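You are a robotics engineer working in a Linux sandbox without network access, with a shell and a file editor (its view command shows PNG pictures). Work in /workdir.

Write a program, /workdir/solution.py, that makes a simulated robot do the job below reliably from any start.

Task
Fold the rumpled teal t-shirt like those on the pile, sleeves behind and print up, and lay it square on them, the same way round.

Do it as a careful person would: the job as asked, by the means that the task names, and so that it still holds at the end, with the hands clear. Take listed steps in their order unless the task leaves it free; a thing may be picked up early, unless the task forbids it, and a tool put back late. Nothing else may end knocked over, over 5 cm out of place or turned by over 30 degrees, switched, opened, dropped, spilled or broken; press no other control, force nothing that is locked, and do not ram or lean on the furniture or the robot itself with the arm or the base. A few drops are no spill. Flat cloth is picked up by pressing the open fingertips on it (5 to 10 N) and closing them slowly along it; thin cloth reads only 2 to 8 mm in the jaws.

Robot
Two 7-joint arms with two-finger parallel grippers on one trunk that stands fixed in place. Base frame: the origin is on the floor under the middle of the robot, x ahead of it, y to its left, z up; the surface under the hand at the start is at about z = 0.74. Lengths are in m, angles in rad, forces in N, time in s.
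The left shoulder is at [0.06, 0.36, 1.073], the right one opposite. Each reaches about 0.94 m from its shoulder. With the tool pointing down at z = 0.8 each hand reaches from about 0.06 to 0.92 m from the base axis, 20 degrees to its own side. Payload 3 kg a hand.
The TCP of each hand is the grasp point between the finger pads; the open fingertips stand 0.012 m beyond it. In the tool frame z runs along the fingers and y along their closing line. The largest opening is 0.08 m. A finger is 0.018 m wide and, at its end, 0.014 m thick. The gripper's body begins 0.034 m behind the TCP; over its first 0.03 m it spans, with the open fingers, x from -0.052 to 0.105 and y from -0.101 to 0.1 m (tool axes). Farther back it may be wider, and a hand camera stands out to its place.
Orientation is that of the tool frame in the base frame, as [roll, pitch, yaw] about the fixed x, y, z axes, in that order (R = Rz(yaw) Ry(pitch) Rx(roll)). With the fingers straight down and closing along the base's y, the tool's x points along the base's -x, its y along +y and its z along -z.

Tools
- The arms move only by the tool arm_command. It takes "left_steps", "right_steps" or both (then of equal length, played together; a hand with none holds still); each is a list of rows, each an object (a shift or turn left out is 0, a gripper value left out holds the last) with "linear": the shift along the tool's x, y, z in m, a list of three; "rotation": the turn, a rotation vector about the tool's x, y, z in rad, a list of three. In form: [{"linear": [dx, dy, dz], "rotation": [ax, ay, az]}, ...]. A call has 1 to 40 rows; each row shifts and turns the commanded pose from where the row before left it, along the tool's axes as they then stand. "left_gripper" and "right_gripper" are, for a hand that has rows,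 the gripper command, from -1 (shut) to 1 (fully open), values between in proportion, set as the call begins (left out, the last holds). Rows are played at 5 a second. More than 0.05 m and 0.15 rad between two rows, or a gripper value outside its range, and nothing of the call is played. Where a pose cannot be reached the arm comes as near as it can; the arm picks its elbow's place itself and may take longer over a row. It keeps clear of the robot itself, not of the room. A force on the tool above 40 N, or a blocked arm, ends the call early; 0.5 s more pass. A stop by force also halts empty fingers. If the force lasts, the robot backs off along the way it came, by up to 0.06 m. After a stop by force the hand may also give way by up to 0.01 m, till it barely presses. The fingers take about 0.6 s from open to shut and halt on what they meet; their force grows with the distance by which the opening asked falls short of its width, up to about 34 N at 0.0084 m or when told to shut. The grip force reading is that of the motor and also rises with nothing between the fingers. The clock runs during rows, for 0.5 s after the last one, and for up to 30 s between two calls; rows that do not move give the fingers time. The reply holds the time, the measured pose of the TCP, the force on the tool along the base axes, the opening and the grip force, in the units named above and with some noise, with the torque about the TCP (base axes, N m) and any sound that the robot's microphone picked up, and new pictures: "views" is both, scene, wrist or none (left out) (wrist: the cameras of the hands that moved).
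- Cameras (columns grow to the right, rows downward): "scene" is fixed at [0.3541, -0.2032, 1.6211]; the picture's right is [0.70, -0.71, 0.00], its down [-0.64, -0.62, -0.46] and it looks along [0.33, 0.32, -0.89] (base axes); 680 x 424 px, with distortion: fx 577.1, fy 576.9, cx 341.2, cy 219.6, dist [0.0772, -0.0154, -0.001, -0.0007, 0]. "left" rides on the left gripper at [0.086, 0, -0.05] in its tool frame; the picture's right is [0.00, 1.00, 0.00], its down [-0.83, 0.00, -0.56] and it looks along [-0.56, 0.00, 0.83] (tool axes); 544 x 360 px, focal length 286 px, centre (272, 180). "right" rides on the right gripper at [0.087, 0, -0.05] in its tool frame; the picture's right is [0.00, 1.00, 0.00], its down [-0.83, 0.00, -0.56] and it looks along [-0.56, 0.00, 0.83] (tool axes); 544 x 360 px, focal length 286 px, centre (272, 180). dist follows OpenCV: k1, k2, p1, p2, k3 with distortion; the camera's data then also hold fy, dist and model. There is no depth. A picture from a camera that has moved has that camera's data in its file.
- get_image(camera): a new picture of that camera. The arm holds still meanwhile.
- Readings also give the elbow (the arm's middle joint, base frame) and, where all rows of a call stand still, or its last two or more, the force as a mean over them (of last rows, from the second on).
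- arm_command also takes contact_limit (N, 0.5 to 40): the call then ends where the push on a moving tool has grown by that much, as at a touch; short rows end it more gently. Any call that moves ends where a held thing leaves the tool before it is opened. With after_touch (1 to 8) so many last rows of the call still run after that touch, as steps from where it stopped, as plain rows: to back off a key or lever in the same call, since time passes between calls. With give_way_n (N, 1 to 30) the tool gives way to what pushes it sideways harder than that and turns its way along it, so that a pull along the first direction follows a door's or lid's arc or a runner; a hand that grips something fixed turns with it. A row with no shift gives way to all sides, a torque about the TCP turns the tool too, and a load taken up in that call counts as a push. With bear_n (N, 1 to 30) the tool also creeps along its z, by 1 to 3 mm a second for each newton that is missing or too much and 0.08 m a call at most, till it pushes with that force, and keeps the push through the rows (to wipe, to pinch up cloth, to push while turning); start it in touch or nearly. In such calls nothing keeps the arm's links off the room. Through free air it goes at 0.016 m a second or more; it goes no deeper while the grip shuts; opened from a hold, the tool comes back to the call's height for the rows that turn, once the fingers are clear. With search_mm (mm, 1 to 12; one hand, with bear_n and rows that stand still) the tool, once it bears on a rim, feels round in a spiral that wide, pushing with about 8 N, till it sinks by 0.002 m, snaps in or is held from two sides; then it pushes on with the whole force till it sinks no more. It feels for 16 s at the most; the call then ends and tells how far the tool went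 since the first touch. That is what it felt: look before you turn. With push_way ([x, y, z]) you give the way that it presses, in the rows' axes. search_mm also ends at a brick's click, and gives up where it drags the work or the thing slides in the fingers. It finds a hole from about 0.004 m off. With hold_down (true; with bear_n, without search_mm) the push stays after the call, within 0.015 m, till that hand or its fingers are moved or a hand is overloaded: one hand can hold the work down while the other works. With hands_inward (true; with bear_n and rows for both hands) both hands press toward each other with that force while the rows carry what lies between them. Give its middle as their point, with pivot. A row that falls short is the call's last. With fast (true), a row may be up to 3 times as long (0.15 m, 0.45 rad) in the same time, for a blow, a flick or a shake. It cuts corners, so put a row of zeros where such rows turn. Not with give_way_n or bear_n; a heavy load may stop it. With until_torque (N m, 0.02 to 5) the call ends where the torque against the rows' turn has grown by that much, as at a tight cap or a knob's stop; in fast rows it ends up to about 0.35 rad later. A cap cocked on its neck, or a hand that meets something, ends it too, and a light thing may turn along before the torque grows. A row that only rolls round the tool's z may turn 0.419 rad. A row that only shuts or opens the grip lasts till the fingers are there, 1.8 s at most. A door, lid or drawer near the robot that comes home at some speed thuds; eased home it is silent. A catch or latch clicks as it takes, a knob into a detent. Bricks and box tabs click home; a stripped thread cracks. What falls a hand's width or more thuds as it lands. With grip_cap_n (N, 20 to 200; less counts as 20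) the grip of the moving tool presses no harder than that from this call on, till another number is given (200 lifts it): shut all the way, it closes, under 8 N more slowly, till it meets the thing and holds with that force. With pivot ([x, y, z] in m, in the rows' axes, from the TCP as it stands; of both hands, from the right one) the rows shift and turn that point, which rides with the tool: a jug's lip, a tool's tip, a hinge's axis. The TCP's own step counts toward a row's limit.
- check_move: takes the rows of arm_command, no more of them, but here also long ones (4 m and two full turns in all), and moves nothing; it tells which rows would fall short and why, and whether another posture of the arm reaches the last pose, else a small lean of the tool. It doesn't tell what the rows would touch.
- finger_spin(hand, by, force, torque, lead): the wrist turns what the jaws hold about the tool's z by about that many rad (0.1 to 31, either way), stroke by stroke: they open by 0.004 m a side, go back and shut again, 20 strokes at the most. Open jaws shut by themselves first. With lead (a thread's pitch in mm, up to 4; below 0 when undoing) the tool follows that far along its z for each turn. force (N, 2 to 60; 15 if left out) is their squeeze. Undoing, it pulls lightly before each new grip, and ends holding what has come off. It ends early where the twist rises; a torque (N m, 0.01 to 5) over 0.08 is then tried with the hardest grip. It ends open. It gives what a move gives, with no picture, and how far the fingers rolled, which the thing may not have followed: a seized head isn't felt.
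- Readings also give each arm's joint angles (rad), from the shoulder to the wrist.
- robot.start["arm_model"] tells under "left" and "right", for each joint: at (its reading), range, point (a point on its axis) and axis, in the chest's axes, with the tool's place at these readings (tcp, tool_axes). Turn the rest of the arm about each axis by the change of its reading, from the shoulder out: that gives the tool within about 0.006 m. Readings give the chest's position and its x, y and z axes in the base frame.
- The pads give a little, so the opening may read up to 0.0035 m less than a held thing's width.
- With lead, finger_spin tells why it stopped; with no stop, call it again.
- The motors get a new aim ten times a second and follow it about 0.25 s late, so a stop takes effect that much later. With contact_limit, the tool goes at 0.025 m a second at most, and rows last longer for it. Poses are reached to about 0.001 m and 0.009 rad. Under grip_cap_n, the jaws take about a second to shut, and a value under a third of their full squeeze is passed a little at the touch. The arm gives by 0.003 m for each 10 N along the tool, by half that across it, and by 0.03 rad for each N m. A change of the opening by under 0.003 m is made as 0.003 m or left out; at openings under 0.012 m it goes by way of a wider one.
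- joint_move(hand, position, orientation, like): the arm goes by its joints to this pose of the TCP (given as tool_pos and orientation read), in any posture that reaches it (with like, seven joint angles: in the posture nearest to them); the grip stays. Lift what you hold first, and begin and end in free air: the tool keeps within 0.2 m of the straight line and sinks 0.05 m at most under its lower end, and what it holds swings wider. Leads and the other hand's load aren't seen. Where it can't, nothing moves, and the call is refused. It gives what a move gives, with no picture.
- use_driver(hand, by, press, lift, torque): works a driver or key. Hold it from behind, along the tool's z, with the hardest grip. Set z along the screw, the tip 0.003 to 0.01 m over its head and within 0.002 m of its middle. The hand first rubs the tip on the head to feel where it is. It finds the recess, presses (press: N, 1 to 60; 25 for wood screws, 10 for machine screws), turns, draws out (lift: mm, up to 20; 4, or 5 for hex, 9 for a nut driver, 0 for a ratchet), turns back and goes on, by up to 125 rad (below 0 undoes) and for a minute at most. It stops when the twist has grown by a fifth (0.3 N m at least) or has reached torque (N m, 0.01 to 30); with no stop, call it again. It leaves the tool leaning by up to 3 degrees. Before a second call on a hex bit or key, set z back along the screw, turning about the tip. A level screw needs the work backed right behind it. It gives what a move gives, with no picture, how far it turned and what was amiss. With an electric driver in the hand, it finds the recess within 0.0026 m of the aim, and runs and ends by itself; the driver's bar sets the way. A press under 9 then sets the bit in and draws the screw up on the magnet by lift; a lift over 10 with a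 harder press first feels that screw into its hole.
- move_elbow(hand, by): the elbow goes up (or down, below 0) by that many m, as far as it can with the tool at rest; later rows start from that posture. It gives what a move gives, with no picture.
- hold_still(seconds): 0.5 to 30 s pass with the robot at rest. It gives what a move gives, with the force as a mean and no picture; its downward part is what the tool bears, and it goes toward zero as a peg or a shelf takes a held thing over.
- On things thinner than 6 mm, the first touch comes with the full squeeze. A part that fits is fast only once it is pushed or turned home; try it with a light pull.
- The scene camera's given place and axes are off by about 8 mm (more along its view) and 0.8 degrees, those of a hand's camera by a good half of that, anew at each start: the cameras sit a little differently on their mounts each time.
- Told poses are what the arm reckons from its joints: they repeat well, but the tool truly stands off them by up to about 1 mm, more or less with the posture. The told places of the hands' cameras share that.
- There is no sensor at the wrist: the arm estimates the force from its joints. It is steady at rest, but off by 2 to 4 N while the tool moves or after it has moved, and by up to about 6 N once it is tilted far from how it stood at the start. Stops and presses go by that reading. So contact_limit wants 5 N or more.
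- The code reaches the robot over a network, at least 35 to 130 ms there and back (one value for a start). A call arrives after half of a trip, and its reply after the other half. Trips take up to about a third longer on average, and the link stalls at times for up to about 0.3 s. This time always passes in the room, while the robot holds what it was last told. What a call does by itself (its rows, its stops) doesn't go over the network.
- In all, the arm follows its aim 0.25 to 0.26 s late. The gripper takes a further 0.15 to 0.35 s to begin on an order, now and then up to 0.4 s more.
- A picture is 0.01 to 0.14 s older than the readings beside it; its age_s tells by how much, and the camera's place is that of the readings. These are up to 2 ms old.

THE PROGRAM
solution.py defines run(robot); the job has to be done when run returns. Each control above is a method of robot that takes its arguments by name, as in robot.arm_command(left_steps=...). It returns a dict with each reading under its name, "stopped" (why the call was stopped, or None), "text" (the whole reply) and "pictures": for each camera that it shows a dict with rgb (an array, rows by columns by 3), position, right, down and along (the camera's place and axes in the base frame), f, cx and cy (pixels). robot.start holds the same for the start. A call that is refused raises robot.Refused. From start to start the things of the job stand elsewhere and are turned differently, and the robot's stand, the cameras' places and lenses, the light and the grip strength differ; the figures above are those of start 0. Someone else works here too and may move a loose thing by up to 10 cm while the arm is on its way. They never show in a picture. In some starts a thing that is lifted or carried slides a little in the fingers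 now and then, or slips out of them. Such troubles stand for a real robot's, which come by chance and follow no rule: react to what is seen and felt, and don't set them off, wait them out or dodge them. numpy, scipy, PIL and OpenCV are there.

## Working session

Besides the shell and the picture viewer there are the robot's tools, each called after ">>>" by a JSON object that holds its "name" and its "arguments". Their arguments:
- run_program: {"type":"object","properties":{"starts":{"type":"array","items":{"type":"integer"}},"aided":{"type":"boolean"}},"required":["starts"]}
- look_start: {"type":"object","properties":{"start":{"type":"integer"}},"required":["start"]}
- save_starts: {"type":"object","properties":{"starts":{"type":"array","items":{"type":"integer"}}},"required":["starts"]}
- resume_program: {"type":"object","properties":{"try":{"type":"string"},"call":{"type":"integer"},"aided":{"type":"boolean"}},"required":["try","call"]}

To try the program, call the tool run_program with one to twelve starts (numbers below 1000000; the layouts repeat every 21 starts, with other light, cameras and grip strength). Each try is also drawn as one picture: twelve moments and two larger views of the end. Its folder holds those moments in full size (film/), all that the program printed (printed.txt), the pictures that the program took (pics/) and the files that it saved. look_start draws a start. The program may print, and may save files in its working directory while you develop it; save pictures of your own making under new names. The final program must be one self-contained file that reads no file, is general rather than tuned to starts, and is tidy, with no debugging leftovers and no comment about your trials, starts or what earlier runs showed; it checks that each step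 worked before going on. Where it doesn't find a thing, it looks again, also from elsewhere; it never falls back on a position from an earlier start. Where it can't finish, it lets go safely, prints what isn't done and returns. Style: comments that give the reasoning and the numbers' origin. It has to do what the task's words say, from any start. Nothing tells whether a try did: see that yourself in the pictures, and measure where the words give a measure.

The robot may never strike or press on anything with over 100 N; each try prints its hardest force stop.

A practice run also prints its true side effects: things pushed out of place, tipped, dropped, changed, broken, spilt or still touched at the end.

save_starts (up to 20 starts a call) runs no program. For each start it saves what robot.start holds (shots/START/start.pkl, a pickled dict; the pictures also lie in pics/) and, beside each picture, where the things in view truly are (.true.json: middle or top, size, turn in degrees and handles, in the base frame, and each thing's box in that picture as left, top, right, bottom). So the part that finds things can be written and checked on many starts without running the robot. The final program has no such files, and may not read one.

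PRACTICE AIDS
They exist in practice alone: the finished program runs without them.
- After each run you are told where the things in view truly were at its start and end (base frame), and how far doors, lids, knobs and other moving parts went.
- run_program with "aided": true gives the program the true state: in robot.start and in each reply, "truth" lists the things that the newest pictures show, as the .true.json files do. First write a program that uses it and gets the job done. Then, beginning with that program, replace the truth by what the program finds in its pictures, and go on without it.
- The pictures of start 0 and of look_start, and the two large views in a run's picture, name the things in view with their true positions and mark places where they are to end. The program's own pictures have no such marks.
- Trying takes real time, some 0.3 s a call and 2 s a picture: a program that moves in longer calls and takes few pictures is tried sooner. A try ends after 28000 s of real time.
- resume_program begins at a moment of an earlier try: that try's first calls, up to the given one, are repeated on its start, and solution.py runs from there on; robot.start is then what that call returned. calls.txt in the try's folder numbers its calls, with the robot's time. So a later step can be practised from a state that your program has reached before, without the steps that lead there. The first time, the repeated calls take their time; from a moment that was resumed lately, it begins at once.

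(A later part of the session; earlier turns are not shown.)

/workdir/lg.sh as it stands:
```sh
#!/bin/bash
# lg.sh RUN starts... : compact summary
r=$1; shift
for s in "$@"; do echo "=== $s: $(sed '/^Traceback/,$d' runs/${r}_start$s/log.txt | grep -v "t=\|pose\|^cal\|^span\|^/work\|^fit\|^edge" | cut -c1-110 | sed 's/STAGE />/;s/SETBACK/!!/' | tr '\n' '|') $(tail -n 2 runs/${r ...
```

```bash
cd /workdir; ./lg.sh 021 21 22 23 24 25 26 27 28 29 30 34 37 | sed 's/   truth[^|]*|//g'
```

```text
=== 21: >shaken|sleeve [0.385 0.15 ]|>turned|>turned|>tucked|near 0.0096 0.1256 0.2812 0.2027 0.262 -0.2961|>turned|>shaken|>shaken|>shaken|>shaken|>shaken|>turned|>shaken| RuntimeError: cap  
=== 22: >shaken|>shaken|sleeve [0.361 0.194]|>turned|>tucked|near 0.0069 0.0931 0.2856 0.2019 0.2895 -0.0921|>strip|strip [0.443 0.184] 0.8752|>packet|packet [0.214 0.182] 0.9041|>stacked|neat: no top|>heap|>shaken|>shaken|>shaken| RuntimeError: cap  
=== 23: >shaken|!! shaken the fingers missed the shirt's trailing end|>heap|>shaken|>shaken|>turned|>tucked|near 0.0034 0.0807 0.2853 0.2051 0.2999 -0.0568|>strip|strip [0.439 0.191] 0.8755|>packet|packet [0.212 0.2  ] 0.8856|push right [0.   0.16] False [-1.5, -0.5, -0.1]|pile True [0.004 0.002] -0.1006|>stacked|neat [-0.003  0.004] -0.0013 0.0166 0.0043|>done|push right [-0.004 -0.16 ] False [-1.9, 2.7, 3.8]|pile True [-0.02  -0.007] -0.172|neat [0.    0.013] -0.0297 0.0174 0.0043|FINISHED done|    truth [[0.74, -0.28, 0.78], [0.7, -0.43, 0.78], [0.7, -0.35, 0.8], [0.65, -0.38, 0.79], [0.75, -0
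=== 24: >shaken|sleeve [0.375 0.173]|>turned|!! turned the cloth slipped from the right hand|>heap|!! heap the fingers missed the cloth|>heap|>shaken|>shaken|>shaken|>turned|>tucked|near 0.0036 0.092 0.3002 0.2533 0.2722 -0.0623|>turned|>tucked|near 0.0068 0.0894 0.2827 0.2403 0.2531 -0.0557|>shaken|sleeve [0.383 0.148]|>turned|>tucked|near 0.01 0.0715 0.2511 0.2415 0.2167 -0.0472|>turned| RuntimeError: cap  
=== 25: push right [ 0.    -0.271] False [0.8, -1.0, 0.6]|pile True [0.032 0.005] 0.2422|>heap|>shaken|>shaken|>shaken|>shaken|>shaken|>shaken|>shaken|>shaken|sleeve [0.363 0.184]|>turned|>tucked|near 0.0022 0.0991 0.2743 0.2376 0.2743 -0.0494|>turned|>tucked|near 0.0031 0.0806 0.2855 0.2257 0.2791 -0.0578|>strip|strip [0.426 0.192] 0.9076|>packet|packet [0.216 0.204] 0.8811|>stacked|neat [-0.012  0.005] -0.0241 0.0234 0.0035|>done|push right [-0.034  0.268] False [0.9, -1.3, 0.7]|pile True [-0.041  0.015] 0.2798|push right [ 0.041 -0.015] False [0.3, -0.1, 0.2]|pile True [-0.034 -0.002] 0.2142|neat [-0.002 -0.005] 0.0718 0.0283 0.0035|FINISHED done|    truth [[0.6, 0.14, 0.79], [0.62, -0.07, 0.78], [0.55, 0.04, 0.8], [0.52, 0.0, 0.79], [0.62, 0.06,
=== 26: !! heap the fingers missed the shirt's trailing end|>heap|!! heap the fingers missed the cloth|>heap|>shaken|>shaken|>shaken|sleeve [0.366 0.186]|>turned|>tucked|>shaken|!! shaken the fingers missed the cloth|>shaken|>shaken|>shaken|>shaken| RuntimeError: cap  
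=== 27: >shaken|>turned|>tucked|near 0.004 0.0756 0.2965 0.2369 0.2915 0.0036|>strip|strip [0.434 0.179] 0.8923|>packet|packet [0.21  0.186] 0.9104|push right [0.   0.08] False [-0.1, -0.4, -1.3]|pile True [0.007 0.001] -0.2568|>stacked|neat [-0.007 -0.001] 0.0157 0.011 0.0038|>done|push right [-0.008 -0.078] False [-0.8, 1.9, -1.2]|pile True [-0.02   0.007] -0.2329|neat [-0.     0.001] -0.0576 0.0148 0.0039|FINISHED done|    truth [[0.58, -0.37, 0.78], [0.55, -0.5, 0.78], [0.53, -0.41, 0.82], [0.5, -0.47, 0.79], [0.59, -
=== 28: >shaken|sleeve [0.389 0.133]|>turned|!! turned the fingers missed the cloth|>turned|>turned|>tucked|near 0.0096 0.0756 0.2718 0.2563 0.2511 -0.0252|>turned|>shaken|>shaken|>shaken|>shaken|>tucked|near 0.0026 0.0926 0.3034 0.2178 0.2996 -0.0198|>strip|strip [0.433 0.18 ] 0.8854|>packet|packet [0.219 0.175] 0.9038|push right [0.   0.18] False [0.0, 0.9, -2.0]|pile True [ 0.028 -0.014] -0.5036|>stacked|neat [-0.004 -0.012] -0.1053 0.0238 0.0033|>done|push right [-0.03  -0.165] False [-1.0, -2.6, -0.7]|pile True [-0.061  0.016] -0.6593|push right [ 0.061 -0.016] False [-1.9, 0.1, 2.3]|pile True [-0.041  0.039] -0.6193|neat [-0. -0.] -0.0005 0.025 0.0033|FINISHED done|    truth [[0.71, -0.28, 0.79], [0.62, -0.41, 0.79], [0.63, -0.28, 0.8], [0.57, -0.36, 0.79], [0.68, 
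=== 29: push right [ 0.    -0.067] False [-1.1, -1.3, -0.7]|pile True [ 0.01  -0.002] 0.333|>heap|>shaken|>turned|>tucked|near 0.0059 0.0941 0.3077 0.2202 0.2921 -0.1168|>strip|strip [0.454 0.184] 0.8919|>packet|packet [0.221 0.188] 0.8973|>stacked|neat: no top|>heap|>shaken|>shaken|>shaken|>shaken|>tucked|near 0.0045 0.0696 0.295 0.228 0.2722 -0.0671|>turned|>tucked|near 0.0097 0.1061 0.2801 0.2374 0.2276 -0.2077|>turned| RuntimeError: cap  
=== 30: >shaken|>shaken|sleeve [0.376 0.168]|>turned|sleeve [0.389 0.143]|!! turned the cloth is out of reach|>turned|sleeve [0.389 0.143]|!! turned the cloth is out of reach|>turned|sleeve [0.388 0.143]|!! turned the cloth is out of reach|>heap|>shaken|!! shaken the fingers missed the cloth|>shaken|>shaken|>turned|>turned|>tucked|near 0.008 0.1043 0.2705 0.2047 0.2645 -0.2012|>turned|>shaken|>shaken| RuntimeError: cap  
=== 34: >shaken|sleeve [0.372 0.172]|>turned|>turned|>tucked|near 0.0063 0.0882 0.2713 0.2214 0.235 -0.2253|>turned|>shaken|>shaken|>shaken|>shaken|>shaken|>shaken| RuntimeError: cap  
=== 37: !! heap the fingers missed the shirt's trailing end|>heap|>shaken|>shaken|sleeve [0.376 0.162]|!! shaken the fingers missed the cloth|>shaken|sleeve [0.382 0.154]|!! shaken the cloth slipped from the right hand|>heap|!! heap the fingers missed the cloth|>heap|>shaken|>shaken|>shaken|>turned|>tucked|near 0.0056 0.0791 0.3017 0.1908 0.3185 -0.0732|>strip|strip [0.441 0.178] 0.9129|>packet|packet [0.217 0.189] 0.8801|push right [0.   0.26] False [0.5, -1.8, -1.3]|pile True [-0.004  0.   ] 0.025|>stacked|neat: no top|>heap| RuntimeError: cap  
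```

```bash
cd /workdir; cat seq.py sh.py; ls runs/021_start23/*.pkl | xargs -n1 basename | tr '\n' ' '
```

```text
import sys,glob,os,pickle
os.chdir('/workdir')
for f in 'a_head b_vision'.split(): exec(open('src/%s.py'%f).read())
# seq.py runno scale glob [starts]: one row per start of the overview pictures
no,sc,pat=sys.argv[1],float(sys.argv[2]),sys.argv[3];only=sys.argv[4:]
rows=[]
for d in sorted(glob.glob('runs/%s_*'%no),key=lambda s:int(s.split('start')[1].split('_')[0])):
    if only and d.split('start')[1] not in only: continue
    row=[]
    for f in sorted(sum([glob.glob(d+'/'+p+'.pkl') for p in pat.split(',')],[])):
        D=pickle.load(open(f,'rb'));c=D['centre'];r=CELL/sc;n=int(0.23/r);m=int(0.3/r)
        X,Y=np.meshgrid(c[0]-0.02-r*np.arange(-n,n),c[1]-r*np.arange(-m,m),indexing='ij')
        uv=project(D['pic'],np.stack([X,Y,np.full_like(X,0.744)],-1)).astype('f4')
        im=cv2.remap(D['pic']['rgb'],uv[...,0],uv[...,1],cv2.INTER_LINEAR)[...,::-1]
        im=np.ascontiguousarray((255*(im/255.)**0.65).astype('u1'))
        px=lambda q:(int(m+(c[1]-q[1])/r),int(n+(c[0]-0.02-q[0])/r))
        for t in D.get('truth') or []:
            if t['name']=='teal t-shirt':
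                for i,q in enumerate(t['own_corners']+[t['neck']]): cv2.circle(im,px(q),2,[(0,0,255),(0,128,255),(255,0,255),(255,0,0),(255,255,255)][i],-1)
        for q in D['marks']: cv2.drawMarker(im,px(q),(0,255,255),cv2.MARKER_CROSS,7)
        cv2.putText(im,d[14:]+'/'+os.path.basename(f)[:7],(3,12),0,0.4,(0,0,0),1);row.append(im)
    if row: rows.append(row)
per=max(1,1980//rows[0][0].shape[1]);Z=np.zeros_like(rows[0][0])
if max(map(len,rows))*2<=per: rows=[sum([r+[Z]*(max(map(len,rows))-len(r)) for r in rows],[])];per-=per%1
rows=[r[i:i+per] for r in rows for i in range(0,len(r),per)];n=max(map(len,rows))
cv2.imwrite('m.png',np.vstack([np.hstack(r+[Z]*(n-len(r))) for r in rows]))
from masks import *
ims=[]
for k in sys.argv[3:]:
    r,s,n=k.split('/');f=glob.glob('runs/%s_start%s/%s_*.pkl'%(r,s,n))[0];D,mask,ink=load(f)
    t=[t for t in D['truth'] or [] if t['name']=='teal t-shirt']
    draw=[([q],c,2) for q,c in zip(t[0]['own_corners']+[t[0]['neck']],[(0,0,255),(0,128,255),(255,0,255),(255,0,0),(255,255,255)])] if t else []
    ims.append(tile(D,mask,draw+[(D['marks'],(0,255,255),1)],[k],float(sys.argv[2])))
save(ims,int(sys.argv[1]))
002_survey_l.pkl 003_survey_r.pkl 027_find_pile_r.pkl 030_heap_r.pkl 031_heap_l.pkl 038_pinch_lowest_r.pkl 048_pinch_lowest_l.pkl 060_shaken_r.pkl 061_shaken_l.pkl 068_pinch_lowest_l.pkl 075_pinch_lowest_l.pkl 090_heap_r.pkl 091_heap_l.pkl 098_pinch_lowest_r.pkl 106_pinch_lowest_l.pkl 120_shaken_r.pkl 121_shaken_l.pkl 130_pinch_lowest_l.pkl 141_shaken_r.pkl 142_shaken_l.pkl 153_turned_r.pkl 154_turned_l.pkl 169_tucked_r.pkl 170_tucked_l.pkl 178_strip_r.pkl 179_strip_l.pkl 194_packet_r.pkl 195_packet_l.pkl 200_find_pile_r.pkl 216_lies_neatly_r.pkl 221_find_pile_r.pkl 223_lies_neatly_r.pkl arms.pkl 
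```

```bash
cd /workdir; wc -l src/*.py; cat src/e_job.py
```

```text
   73 src/a_head.py
  220 src/b_vision.py
  117 src/c_arm.py
  241 src/d_arms.py
  557 src/e_job.py
   44 src/x1.py
   57 src/x2.py
   32 src/x3.py
   32 src/x4.py
   15 src/x5.py
    8 src/x6.py
   36 src/x7.py
   43 src/x8.py
   48 src/z_dev.py
 1523 total
# ---------------------------------------------------------------- the job
#
# The shirt is folded on the "bench": the table along its near edge in front of the robot. It
# lies there across the robot's view with its collar to the left, so that the left hand always
# takes the farther of two grips and the arms never cross.

WIDTH = 0.18                 # of the folded shirt, like the pile's
FOLD_LINE = WIDTH / 2        # from the shirt's middle line
LOW = TABLE + 0.024          # height of a hand that lets go of cloth just above the table
INWARDS = {hand: -SIDE[hand] * np.pi / 2 for hand in HANDS}
TIME_ALLOWED = 1500          # s: five times what the job takes when nothing goes wrong
ALL_WAYS = np.arange(0, 2 * np.pi, np.pi / 12)


class Job:
    def __init__(self, robot):
        self.arms = Arms(robot)
        self.bench = None    # middle of the line along which the shirt's near fold is laid
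        self.home = None     # where the pile belongs
        self.stage = "heap"  # how the last step should have left the shirt
        self.turns = 0       # turn-overs since it was last shaken out
        self.misses = 0      # pinches in a row that came up empty
        self.picks = 0       # corners picked from heaps

    # -- looking

    def viewpoint(self, hand, target, distance):
        """The reachable pose that looks most nearly straight down on a target."""
        poses = np.array([camera_pose(at(target, TABLE), heading * SIDE[hand], lean, distance)
                          for heading in (0, -0.4, -0.8, -1.2) for lean in (-0.45, -0.3, -0.15, 0, 0.15)])
        return poses[np.maximum(overreach(hand, poses), -0.005).argmin()]

    def survey(self):
        """Find the pile and the table's edge, and learn how the cameras sit."""
        arms = self.arms
        for x, y in ((0.46, 0.27), (0.55, 0.2), (0.42, 0.45)):
            arms.move([{hand: np.array([x, y * SIDE[hand], 1.28, 0, -0.35, 0]) for hand in HANDS}], jaws=0.08)
            pictures = [arms.picture(hand) for hand in HANDS]
            piles = [pile for picture in pictures[::-1] for pile in find_folded(picture, PILE_TOP - 0.005)]
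            if piles:
                break
        else:
            raise Setback("no pile of folded shirts is in sight")
        arms.pile = piles[0]
        for hand in HANDS:
            self.calibrate(hand)
        self.find_pile()
        self.home = arms.pile
        left = remounted(pictures[0], arms.mount_error["left"])
        # The floor is less than half as bright as the table; where cloth lies, there is table.
        band = redraw(left, TABLE)[:, np.abs(MAP[0, :, 1] - y) < 0.25]
        bare, xs = ~teal(band), MAP[:, 0, 0]
        dark = bare & (band[..., 0] < 0.5 * np.median(band[bare & (np.abs(xs - 0.7) < 0.1)[:, None], 0]))
        arms.edge = xs[(xs < 0.62) & (dark.mean(1) > 0.6)].max()
        self.choose_bench()

    def calibrate(self, hand):
        """Find a camera's error on its mount from the pile's print, seen in six different ways.

        Uncorrected it puts things up to 2 cm off, more than a pinch at an edge allows."""
        arms = self.arms
        mark = at(arms.pile.world((-PRINT_BELOW, 0)), PILE_TOP - 0.005)
        outwards = angle(mark - shoulder(hand))
        arms.move([{OTHER[hand]: parked(OTHER[hand])}])
        pictures, pixels = [], []
        for turn, right, down, wish in ((-0.9, 0.55, -0.3, 0.35), (-0.5, -0.55, 0.05, 0.5), (0, 0, 0.3, 0.6),
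                                        (0.7, -0.55, -0.3, 0.3), (1.5, 0.55, 0.05, 0.55), (2.6, 0, -0.35, 0.45)):
            ways = sorted(itertools.product(np.arange(0.25, 0.7, 0.05), (-0.45, -0.2, 0, 0.2, 0.4)),
                          key=lambda w: abs(w[0] - wish) + 0.1 * abs(w[1]))
            poses = np.array([camera_pose(mark, outwards - SIDE[hand] * turn, lean, distance,
                                          (right * SIDE[hand], down)) for distance, lean in ways])
            free = ((overreach(hand, poses) < -0.005) & (poses[:, 2] > 0.93) & (poses[:, 0] > 0.36)
                    & (arms.gaps({hand: poses, OTHER[hand]: parked(OTHER[hand])[None]}).ravel() > 0.07))
            if not free.any():
                continue
            arms.move([{hand: poses[free.argmax()]}])
            picture = arms.raw_picture(hand)
            marks = [m for m in print_marks(redraw(picture, mark[2])) if np.linalg.norm(m - mark[:2]) < 0.05]
            if marks:
                pictures.append(picture)
                pixels.append(project(picture, at(marks[0], mark[2])))

        def misfit(x):
            seen = [project(remounted(p, x[:6]), mark + x[6:]) - pixel for p, pixel in zip(pictures, pixels)]
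            # Pixels are good to 0.5; the mounts to 4 mm and 0.4 degrees along each axis.
            return np.r_[np.ravel(seen) / 0.5, x / np.repeat([0.004, 0.007, 0.05], 3)]

        fit = least_squares(misfit, np.zeros(9), loss="soft_l1", f_scale=2, x_scale=0.005)
        arms.mount_error[hand] = fit.x[:6]
        note("cal", hand, len(pixels), fit.fun.round(1), (mark + fit.x[6:]).round(4))

    def choose_bench(self):
        """Work as near as the arms can fold, and as far from the pile as the right hand reaches."""
        x = max(self.arms.edge + 0.035, shoulder("left")[0] + 0.37)
        farthest = shoulder("right")[1] + np.sqrt(0.835 ** 2 - (x - shoulder("right")[0]) ** 2)
        self.bench = np.array([x, min(farthest - LENGTH / 2 - 0.01, 0.14)])

    def sight_pile(self, top):
        """Update the pile's place from the right camera. Returns whether it was found."""
        arms = self.arms
        for pile in find_folded(arms.picture("right"), top - 0.005):
            if np.linalg.norm(pile.origin - arms.pile.origin) < 0.13:
                arms.pile = pile
                return True
        return False

    def view_pile(self):
        self.arms.move([{"left": parked("left"), "right": self.viewpoint("right", self.arms.pile.origin, 0.42)}],
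                       jaws=0.08)

    def find_pile(self, top=PILE_TOP):
        self.view_pile()
        return self.sight_pile(top)

    def shirt_in(self, picture, z=TABLE + 0.003):
        """Masks of the shirt and of its print, without the pile; None if it does not show."""
        cloth, ink = cloth_and_print(redraw(picture, z))
        eye = picture["position"]
        for level in (z, PILE_TOP):
            cloth &= self.arms.pile.beyond(eye[:2] + (MAP - eye[:2]) * (eye[2] - level) / (eye[2] - z),
                                           PILE_SIZE) > 0.016
        found = regions(ndimage.binary_opening(cloth, iterations=2), 0.004)
        return (found[0], found[0] & ink) if found else None

    def look(self, z=TABLE + 0.003):
        """With the hands clear, look at the pile again and at the shirt, if need be from elsewhere."""
        arms = self.arms
        for aside in (0, 0.3, -0.25):
            views = {"left": self.viewpoint("left", self.bench + [0.16, aside], 0.54),
                     "right": self.viewpoint("right", arms.pile.origin - [0, 0.1], 0.42)}
            if arms.gaps({hand: view[None] for hand, view in views.items()}) < 0.05:
                views["right"] = parked("right")
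            arms.move([views], jaws=0.08)
            for hand in HANDS:
                arms.set_elbow(hand)
            before = arms.pile.origin
            if self.sight_pile(PILE_TOP) and np.linalg.norm(arms.pile.origin - before) > 0.03:
                # Someone else has moved the pile; it then belongs where they put it.
                self.home = Frame(self.home.origin + arms.pile.origin - before, self.home.heading)
            seen = self.shirt_in(arms.picture("left"), z)
            if seen:
                return seen
        return None

    # -- spreading the shirt out

    def pinch_corner(self, mask, directions, preferred):
        """Pinch the slimmest corner that stands out in one of the directions. Returns the hand, or None."""
        arms, points, choices = self.arms, MAP[mask], []
        for a in directions:
            point = tip(points, way(a), 0.022 + 0.006 * self.misses)
            if point[0] < arms.edge + 0.015 or arms.pile.beyond(point, PILE_SIZE) < 0.05:
                continue
            bulk = np.sum(np.linalg.norm(points - point, axis=1) < 0.04) * CELL ** 2
            choices += [(bulk + 0.002 * (hand != preferred), hand, point, a) for hand in HANDS
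                        if arms.reaches({hand: (at(point, TABLE), a)}, 0.8, EITHER_WAY)]
        if not choices:
            return None
        choices.sort(key=lambda choice: choice[0])
        _, hand, point, a = choices[0]
        if self.stage == "heap":  # another corner for each new heap, lest the same thing happen again
            _, hand, point, a = choices[2 * (self.picks % 4) % len(choices)]
            self.picks += 1
        self.pinch_alone(hand, point, a)
        return hand

    def pinch_alone(self, hand, point, heading):
        self.arms.move([{OTHER[hand]: parked(OTHER[hand])}])
        self.arms.pinch({hand: (point, heading)}, swing=0.8, clear=0.1)

    def pinch_lowest(self, holder):
        """Let the shirt hang from one hand, trail it out, and pinch its far end with the other."""
        arms, free, side = self.arms, OTHER[holder], SIDE[holder]
        # It hangs 0.55 m long at most; the hand ends far enough off to drag its end straight.
        top = np.array([self.bench[0] + 0.1, self.bench[1] - 0.05 - 0.1 * side, TABLE + 0.56])
        while not arms.reaches({holder: (top, INWARDS[holder] / 2)}):
            top[1] += 0.02 * side
        path = [arms.place(holder) + [0, 0, 0.18], top, at(top + [0, 0.45 * side, 0], TABLE + 0.15)]
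        stages = [{holder: arms.options(holder, point, INWARDS[holder] / 2)[0][0]} for point in path]
        stages[0][free] = parked(free)
        arms.move(stages)
        arms.move([{free: self.viewpoint(free, top[:2] + [0.02, 0.02 * side], 0.38)}], jaws=0.08)
        for deeper in (0, 0.01):
            seen = self.shirt_in(arms.picture(free))
            if not seen:
                raise Setback("the shirt's trailing end is not in sight")
            view = arms.pose(free)
            try:
                arms.pinch({free: (tip(MAP[seen[0]], [0, -side], 0.02 + deeper), INWARDS[free] * 0.8)})
                return free
            except Miss:
                arms.release([free])
                arms.move([{free: view}], jaws=0.08)
        raise Setback("the fingers missed the shirt's trailing end")

    def lay(self, span, drop, skew=0.0, turn=0.0, taut=False):
        """Stretch the held shirt to span, let it hang by drop, and drag it flat towards the robot.

        The left hand ends on the bench's line and the right one skew nearer; on the way both turn by turn."""
        arms = self.arms
        line = Frame(self.bench - [skew / 2, 0], -np.arcsin(skew / span))

        def pair(ahead, height, apart):
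            return {hand: at(line.world((ahead, SIDE[hand] * apart / 2)), height) for hand in HANDS}

        # Its lower end touches down 8 cm too far out, so that the last stretch smooths it.
        far = drop + 0.08
        while far > 0.2 and not arms.reaches(arms.turned(pair(far, TABLE + drop, span), turn)):
            far -= 0.01
        apart = min(span - 0.02, np.linalg.norm(arms.place("left") - arms.place("right")))
        rise = max(TABLE + 0.12, *(arms.place(hand)[2] for hand in HANDS))
        arms.carry([arms.turned({hand: at(arms.place(hand), rise) for hand in HANDS}),
                    arms.turned(pair(far - 0.03, TABLE + drop + 0.05, apart), turn + line.heading)])
        pull = arms.stretch(line.aside, span - apart)
        note("span", apart, np.linalg.norm(arms.place("left") - arms.place("right")), pull)
        for _ in range(4 * taut):
            if pull < 2.5:  # a slacker side sags into a pleat from the held shoulder to the far armpit
                pull = arms.stretch(line.aside, 0.007)
                note("span+", np.linalg.norm(arms.place("left") - arms.place("right")), pull)
        self.peek()
        span = np.linalg.norm(arms.place("left") - arms.place("right"))
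        arms.carry([arms.turned(pair(ahead, z, span)) for ahead, z in (
            (far, TABLE + drop + 0.02), (far - 0.08, TABLE + drop - 0.06), (0.08, TABLE + 0.07), (0, LOW))])

    def shake_out(self, holder):
        """From one corner, get hold of the opposite one, and lay the shirt down by the two.

        Whatever is held, the end that hangs lowest is a corner; the end that hangs lowest from a
        corner mostly lies diagonally opposite. Laid down by them, the shirt shows one of its sides."""
        self.pinch_lowest(holder)
        self.lay(0.49, 0.34)
        self.arms.release(HANDS)
        self.turns = 0
        return "shaken"

    def turn_over(self, mask, frame, grip, pointed=False, tuck=False):
        """Lift the far side by a grip on its shoulder and by its hem corner, and lay the shirt down turned over.

        The held sleeve comes to lie on top and the other side falls open. With tuck, the hem corner
        is then folded in. The jaws close along the seams: elsewhere they may take only the upper layer."""
        arms = self.arms
        deeper = 0.004 * self.misses
        top, corner = frame.world(grip - [deeper, 0]), hem_corner(mask, frame)
        side = Frame(corner, angle(top - corner) - np.pi / 2)  # points outwards, with the shoulder to its left
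        span = np.linalg.norm(grip - (0.011, 0.143))
        if pointed:  # the corner is folded to a point, which is taken whole
            hem = side.world((0, deeper)), side.heading + INWARDS["right"]
        else:
            hem, span = (side.world((0.004 - deeper, 0.01)), side.heading), span - 0.015
        arms.pinch({"left": (top, angle(-frame.along - 0.37 * frame.aside)), "right": hem})
        # The flap at the hem comes out 25 mm wider than the right hand's way to the fold line.
        self.lay(span, grip[1] + SLEEVE_TIP[1] - 0.014, tuck * (HALF_WIDTH - FOLD_LINE - 0.025), -side.heading, taut=True)
        if tuck:
            self.fold(arms.place("left")[:2], way(0), LOW)
        arms.release(HANDS)
        self.turns += 1
        return "tucked" if tuck else "turned"

    # -- folding

    def fold(self, line, normal, height, arch=0.7):
        """Carry what the hands hold over a line in an arch, to its mirror image."""
        arms = self.arms
        held = {hand: arms.place(hand) for hand in HANDS}
        out = {hand: (p[:2] - line) @ normal for hand, p in held.items()}
        stages = [{hand: at(p[:2] - normal * out[hand] * (1 - np.cos(a)),
                            p[2] + (height - p[2]) * a / np.pi + arch * abs(out[hand]) * np.sin(a))
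                   for hand, p in held.items()} for a in np.linspace(0, np.pi, 8)[1:]]
< truncated lines 285-301 >
...(self, near, sleeve, corner):
        """Fold flank and sleeve in, to the pile's width from the near fold."""
        line = angle(sleeve - corner) - np.pi / 2
        for short in np.arange(0, 0.05, 0.01):  # take the sleeve farther in if its tip is out of reach
            wishes = {hand: (at(grip, TABLE), line + INWARDS[hand])
                      for hand, grip in zip(HANDS, (sleeve - short * near.aside, corner))}
            if self.arms.reaches(wishes, 0.8, EITHER_WAY):
                break
        self.arms.pinch(wishes, swing=0.8)
        self.fold(near.world((0, WIDTH)), near.aside, LOW + 0.004)
        self.arms.brush_off(-near.aside)
        return "strip"

    def pinch_end(self, grips, heading, opening):
        """Pinch two corners that lie close together, with the jaws closing along heading."""
        arms = self.arms
        wishes = {hand: (at(grip, TABLE + 0.001), heading + INWARDS[hand]) for hand, grip in grips.items()}
        poses = {hand: arms.options(hand, *wish, 0.2, [0])[0][0] for hand, wish in wishes.items()}
        # Each hand comes in from its own side, so that the arms do not meet on the way.
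        arms.move([{hand: poses[hand] + [0, 0.14 * SIDE[hand], 0.14, 0, 0, 0] for hand in HANDS}])
        arms.set_elbow("left", 0.7)  # its forearm has to pass the right wrist
        arms.set_elbow("right", -0.35)  # else its wrist spins as the hand leans away
        arms.pinch(wishes, swing=0.2, opening=opening, flips=[0])

    def part_hands(self):
        self.arms.move([{hand: self.arms.shifted(hand, [0, 0.12 * SIDE[hand], 0.05]) for hand in HANDS}])

    def fold_in_half(self, mask):
        """Fold the hem onto the shoulders. The print is then underneath."""
        strip, size, fill = rectangle(mask)
        note("strip", size, fill)
        if np.any(np.abs(size - (LENGTH, WIDTH)) > 0.03) or fill < 0.85:
            raise Setback("the sides did not fold straight")
        self.pinch_end(end_corners(mask, strip, 0.011 + 0.004 * self.misses), strip.heading, 0.03)
        # The hem is to end under the sloping shoulders, 22 mm short of the collar's corners.
        self.fold(strip.world((0.011, 0)), strip.along, LOW + 0.008, arch=0.8)
        self.arms.brush_off(-strip.along)
        self.part_hands()
        return "packet"

    def abreast(self, frame, ahead, z, half):
        """Both hands side by side in a frame, their jaws closing along it."""
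        return {hand: (at(frame.world((ahead, SIDE[hand] * half)), z), usual(hand, frame.heading + INWARDS[hand]))
                for hand in HANDS}

    def stack(self, mask):
        """Lift the folded shirt by the corners of its fold, and lay it on the pile turned over."""
        arms = self.arms
        packet, size, fill = rectangle(mask)
        note("packet", size, fill)
        if np.any(np.abs(size - (0.215, WIDTH)) > 0.03) or fill < 0.84:
            raise Setback("the halves did not fold square")
        self.slide_pile(self.station())
        self.pinch_end(end_corners(mask, packet, 0.018 + 0.004 * self.misses), packet.heading, 0.04)
        left, right = (arms.place(hand)[:2] for hand in HANDS)
        grip, half = Frame((left + right) / 2, angle(left - right) - np.pi / 2), np.linalg.norm(left - right) / 2
        hang = packet.local(grip.origin)[0] + size[0] / 2 - 0.012  # less what the jaws have gathered
        high = TABLE + hang + 0.1
        arms.carry([self.abreast(grip, -back * hang, z, half)
                    for back, z in ((0.05, TABLE + 0.07), (0.25, TABLE + 0.15), (0.7, high))], 0.2, 0.03)
        self.peek()
        # The collar touches down 3 cm too far out and is dragged into place.
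        last = size[0] / 2 - hang
        path = [(hang + 0.04, hang + 0.05), (hang + 0.03, hang + 0.02), (hang / 2 + 0.04, hang / 2 + 0.0375), (0.05, 0.055), (0, 0.03)]
        here, there = grip.world((-0.7 * hang, 0)), arms.pile.world((last + path[0][0], 0))
        turn = wrap(arms.pile.heading - grip.heading)
        arms.carry([self.abreast(Frame(here + t * (there - here), grip.heading + t * turn), 0, high, half)
                    for t in np.linspace(0, 1, 9)[1:]], 0.2, 0.03)
        self.peek()
        arms.carry([self.abreast(arms.pile, last + ahead, PILE_TOP + up, half) for ahead, up in path], 0.2, 0.02)
        arms.brush_off(-arms.pile.along)
        self.part_hands()
        return "stacked"

    def peek(self):
        pass

    def lies_neatly(self):
        """Whether the shirt on the pile shows its print in place and keeps within the pile's outline."""
        self.view_pile()
        picture, pile = self.arms.picture("right"), self.arms.pile
        cloth, ink = cloth_and_print(redraw(picture, PILE_TOP + 0.01))
        tops = [top for top in find_folded(picture, PILE_TOP + 0.015) if pile.beyond(top.origin, PILE_SIZE) < 0]
        if not tops:
            note("neat: no top")
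            return False
        offset, turned = pile.local(tops[0].origin), wrap(tops[0].heading - pile.heading)
        outside = pile.beyond(rim(regions(cloth, 0.004)[0]), PILE_SIZE).max()
        note("neat", offset, turned, outside, area(ink))
        return np.abs(offset).max() < 0.02 and abs(turned) < 0.15 and outside < 0.03

    # -- moving the pile

    def station(self):
        """The nearest place to the pile's left at which both hands can lay the shirt on it."""
        for shift in np.arange(0, 0.35, 0.02):
            pile = Frame(self.arms.pile.origin + [0, shift], self.home.heading)
            if (self.arms.reaches(self.abreast(pile, 0.15, PILE_TOP + 0.24, 0.075), 0)
                    and self.arms.reaches(self.abreast(pile, -0.1, PILE_TOP + 0.02, 0.075), 0, [0])):
                break
        return pile

    def push_pile(self, goal, lean):
        """Push the pile by its side towards a goal, with open fingers, as far as one hand can."""
        arms, pile = self.arms, self.arms.pile
        offset = goal.origin - pile.origin
        facing = Frame(pile.origin, pile.heading + np.clip(wrap(goal.heading - pile.heading), -0.1, 0.1))
        normal = np.sign(offset @ pile.aside) * facing.aside
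        slant = np.clip(wrap(angle(offset) - angle(normal)), -0.6, 0.6)
        direction = way(angle(normal) + slant)
        # The fingers straddle the line of the push through the pile's middle, so it does not turn.
        touch = pile.origin - 0.1 * normal - np.clip(0.09 * np.tan(slant), -0.025, 0.025) * across(normal)
        path = [touch - 0.025 * normal, *(touch + np.linspace(0, offset @ direction, 20)[:, None] * direction)]
        plans = []
        for hand in HANDS[::-1]:
            poses = np.array([[*p, TABLE + 0.018, facing.heading + INWARDS[hand], *(lean * normal)] for p in path])
            plans.append((hand, poses[np.maximum.accumulate(overreach(hand, poses)) < 0]))
        hand, poses = max(plans, key=lambda plan: len(plan[1]))
        if len(poses) < 3:
            raise Setback("the pile cannot be pushed from here")
        up = np.array([0, 0, 1, 0, 0, 0])
        arms.move([{hand: poses[0] + 0.12 * up, OTHER[hand]: parked(OTHER[hand])}, {hand: poses[0] + 0.02 * up},
                   {hand: poses[0]}], jaws=0.08)
        # The fingers rise a little as they go, since pressing the pile down would jam it.
        jammed = arms.move([{hand: poses[1]}, {hand: poses[-1] + 0.004 * up}], step=0.005, contact_limit=15)
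        note("push", hand, offset, jammed, arms.reading[hand + "_wrist_force"])
        arms.pile = Frame(pile.origin + arms.place(hand)[:2] - touch, facing.heading)
        arms.move([{hand: arms.shifted(hand, at(-back * normal, rise))} for back, rise in ((0.015, 0.005), (0.04, 0.12))])

    def slide_pile(self, goal, loaded=False):
        """Push and look till the pile is at the goal. Returns the number of pushes."""
        for pushes in range(6):
            if abs(self.arms.pile.local(goal.origin)[1]) < 0.015:
                return pushes
            self.push_pile(goal, 0.3 * loaded)  # leaning keeps the gripper's body off a shirt on top
            seen = self.find_pile(PILE_TOP + 0.02 * loaded)
            note("pile", seen, self.arms.pile.origin - goal.origin, self.arms.pile.heading)
        raise Setback("the pile would not slide")

    def pile_left(self):
        return self.arms.pile.world(FOLDED)[:, 1].max()

    def make_room(self, mask):
        """Push the pile off the bench, after taking the shirt away from it."""
        if self.arms.pile.beyond(MAP[mask], PILE_SIZE).min() < 0.07 and self.pinch_corner(mask, ALL_WAYS, "left"):
            self.put_down(lifted=True)
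        else:
            excess = self.pile_left() - (self.bench[1] - 0.28)
            self.slide_pile(Frame(self.arms.pile.origin - [0, excess], self.home.heading))
        return "heap"

    # -- after a setback

    def take_off_pile(self):
        """Pinch whatever lies on the pile, somewhere else each time, and take it to the bench."""
        pile = self.arms.pile
        self.picks += 1
        self.pinch_alone("right", at(pile.world(0.04 * way(2.4 * self.picks)), PILE_TOP + 0.002), pile.heading)
        self.put_down(lifted=True)
        return "heap"

    def put_down(self, lifted=False):
        """Lay whatever is still held on the bench, away from the pile, let go and raise the hands."""
        arms = self.arms
        for hand in sorted(arms.holding, key=lambda h: arms.place(h)[2]):
            if len(arms.holding) == 1 and (lifted or arms.place(hand)[2] > TABLE + 0.08):
                spot = np.array([self.bench[0] + 0.14, max(self.bench[1], self.pile_left() + 0.28)])
                high = max(arms.place(hand)[2], TABLE + 0.4)
                arms.move([{OTHER[hand]: arms.shifted(OTHER[hand], [0, 0.1 * SIDE[OTHER[hand]], 0.08])},
                           {OTHER[hand]: parked(OTHER[hand])}])
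                arms.carry([{hand: (point, INWARDS[hand] / 2)}
                            for point in (arms.place(hand) + [0, 0, 0.15], at(spot, high), at(spot, TABLE + 0.1))])
            arms.release([hand], opening=0.06, rise=0.04)
        arms.set_jaws(HANDS, 0.06)
        arms.move([{hand: arms.shifted(hand, [0, 0, max(0.01, 0.9 - arms.place(hand)[2])]) for hand in HANDS}])
        self.part_hands()

    def let_go(self):
        """Put down what is held; if that fails too, just open the jaws and rise."""
        for _ in range(2):
            with contextlib.suppress(Setback, self.arms.robot.Refused):
                return self.put_down()
            self.arms.holding.clear()

    # -- one step at a time

    def step(self):
        """Look whether the last step worked, do the next one, and return the new stage."""
        if self.stage == "stacked":
            return "done" if self.lies_neatly() else self.take_off_pile()
        seen = self.look(TABLE + (0.01 if self.stage == "packet" else 0.003))
        if not seen:
            return self.take_off_pile()
        mask, ink = seen
        if self.stage == "packet":
            return self.stack(mask)
        if self.stage == "strip":
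            return self.fold_in_half(mask)
        if self.stage == "heap":
            return self.step_from_heap(mask)
        return self.step_from_laid(mask, area(ink) > 0.0002)

    def step_from_heap(self, mask):
        if self.pile_left() > self.bench[1] - 0.255:
            return self.make_room(mask)
        first = self.pinch_corner(mask, ALL_WAYS, "left")
        if not first:
            return self.take_off_pile()
        holder = self.pinch_lowest(first)
        self.arms.release([first], opening=0.08, rise=0.05)
        return self.shake_out(holder)

    def step_from_laid(self, mask, print_up):
        # A flat neck fits within 4.5 mm, other outlines hardly ever. A shirt that has just been
        # turned over by its shoulder is known to show its neck, if a little bent.
        neck, misfit = find_neck(mask)
        note("fit", self.stage, neck.mirror, misfit, print_up, area(mask))
        if misfit > (0.0065 if self.stage != "shaken" and neck.mirror < 0 else 0.0045):
            sleeve = find_sleeve(mask)
            if sleeve and self.turns < 3:
                note("sleeve", shoulder_grip(mask, sleeve))
                return self.turn_over(mask, sleeve, shoulder_grip(mask, sleeve))
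            # The corner that lies farthest out is mostly one of the hem, which the right hand should hold.
            holder = self.pinch_corner(mask, [-0.4, 0], "right")
            return self.shake_out(holder) if holder else "heap"
        side = self.stage == "tucked" and not print_up and self.far_side(mask, neck)
        if side:
            return self.fold_far_side(*side)
        # The jaws gather 14 mm from either side, so the grip lies that far beyond the fold line.
        grip = np.array([0.406, FOLD_LINE + 0.014])
        # Each turn-over rolls the two layers a little against each other; hanging sets them right.
        if neck.mirror > 0 or self.turns >= 4:
            self.pinch_alone("left", neck.world(grip - [0.004 * self.misses, 0]), angle(neck.along + 0.37 * neck.aside))
            return self.shake_out("left")
        # The near sleeve can hide the whole print, so only a print that is seen counts.
        return self.turn_over(mask, neck, grip, pointed=self.stage == "shaken", tuck=print_up)

    def survey_and_fold(self):
        """Go step by step till the shirt lies on the pile, or there is no hope of it."""
        self.survey()
        note("edge", self.arms.edge, self.bench, self.home.origin, self.home.heading)
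        setbacks = 0
        while self.stage != "done":
            if setbacks >= 8 or self.arms.reading["time_s"] > TIME_ALLOWED and self.stage in ("heap", "shaken"):
                raise Setback("the shirt could not be folded and laid on the pile")
            try:
                self.stage, self.misses, setbacks = self.step(), 0, 0
            except Setback as setback:
                note("SETBACK", self.stage, setback)
                print(f"Trying again, as {setback}.")
                self.misses, setbacks = self.misses + 1, setbacks + 1
                if self.stage != "stacked" and (not isinstance(setback, Miss) or self.misses > 2):
                    self.stage, self.misses = "heap", 0
                self.let_go()
            note("STAGE", self.stage)

    def restore_pile(self):
        """Push the pile back if it had to be moved, and see that the shirt has ridden along."""
        if self.home and self.slide_pile(self.home, loaded=True) and self.stage == "done" and not self.lies_neatly():
            raise Setback("the shirt has shifted on the pile")

    def withdraw(self):
        self.arms.move([{hand: parked(hand) for hand in HANDS}], jaws=0.08)


def run(robot):
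    job = Job(robot)
    for part in (job.survey_and_fold, job.restore_pile, job.withdraw):
        try:
            part()
        except (Setback, robot.Refused) as reason:
            print(f"Not done: {reason}.")
            job.let_go()
```

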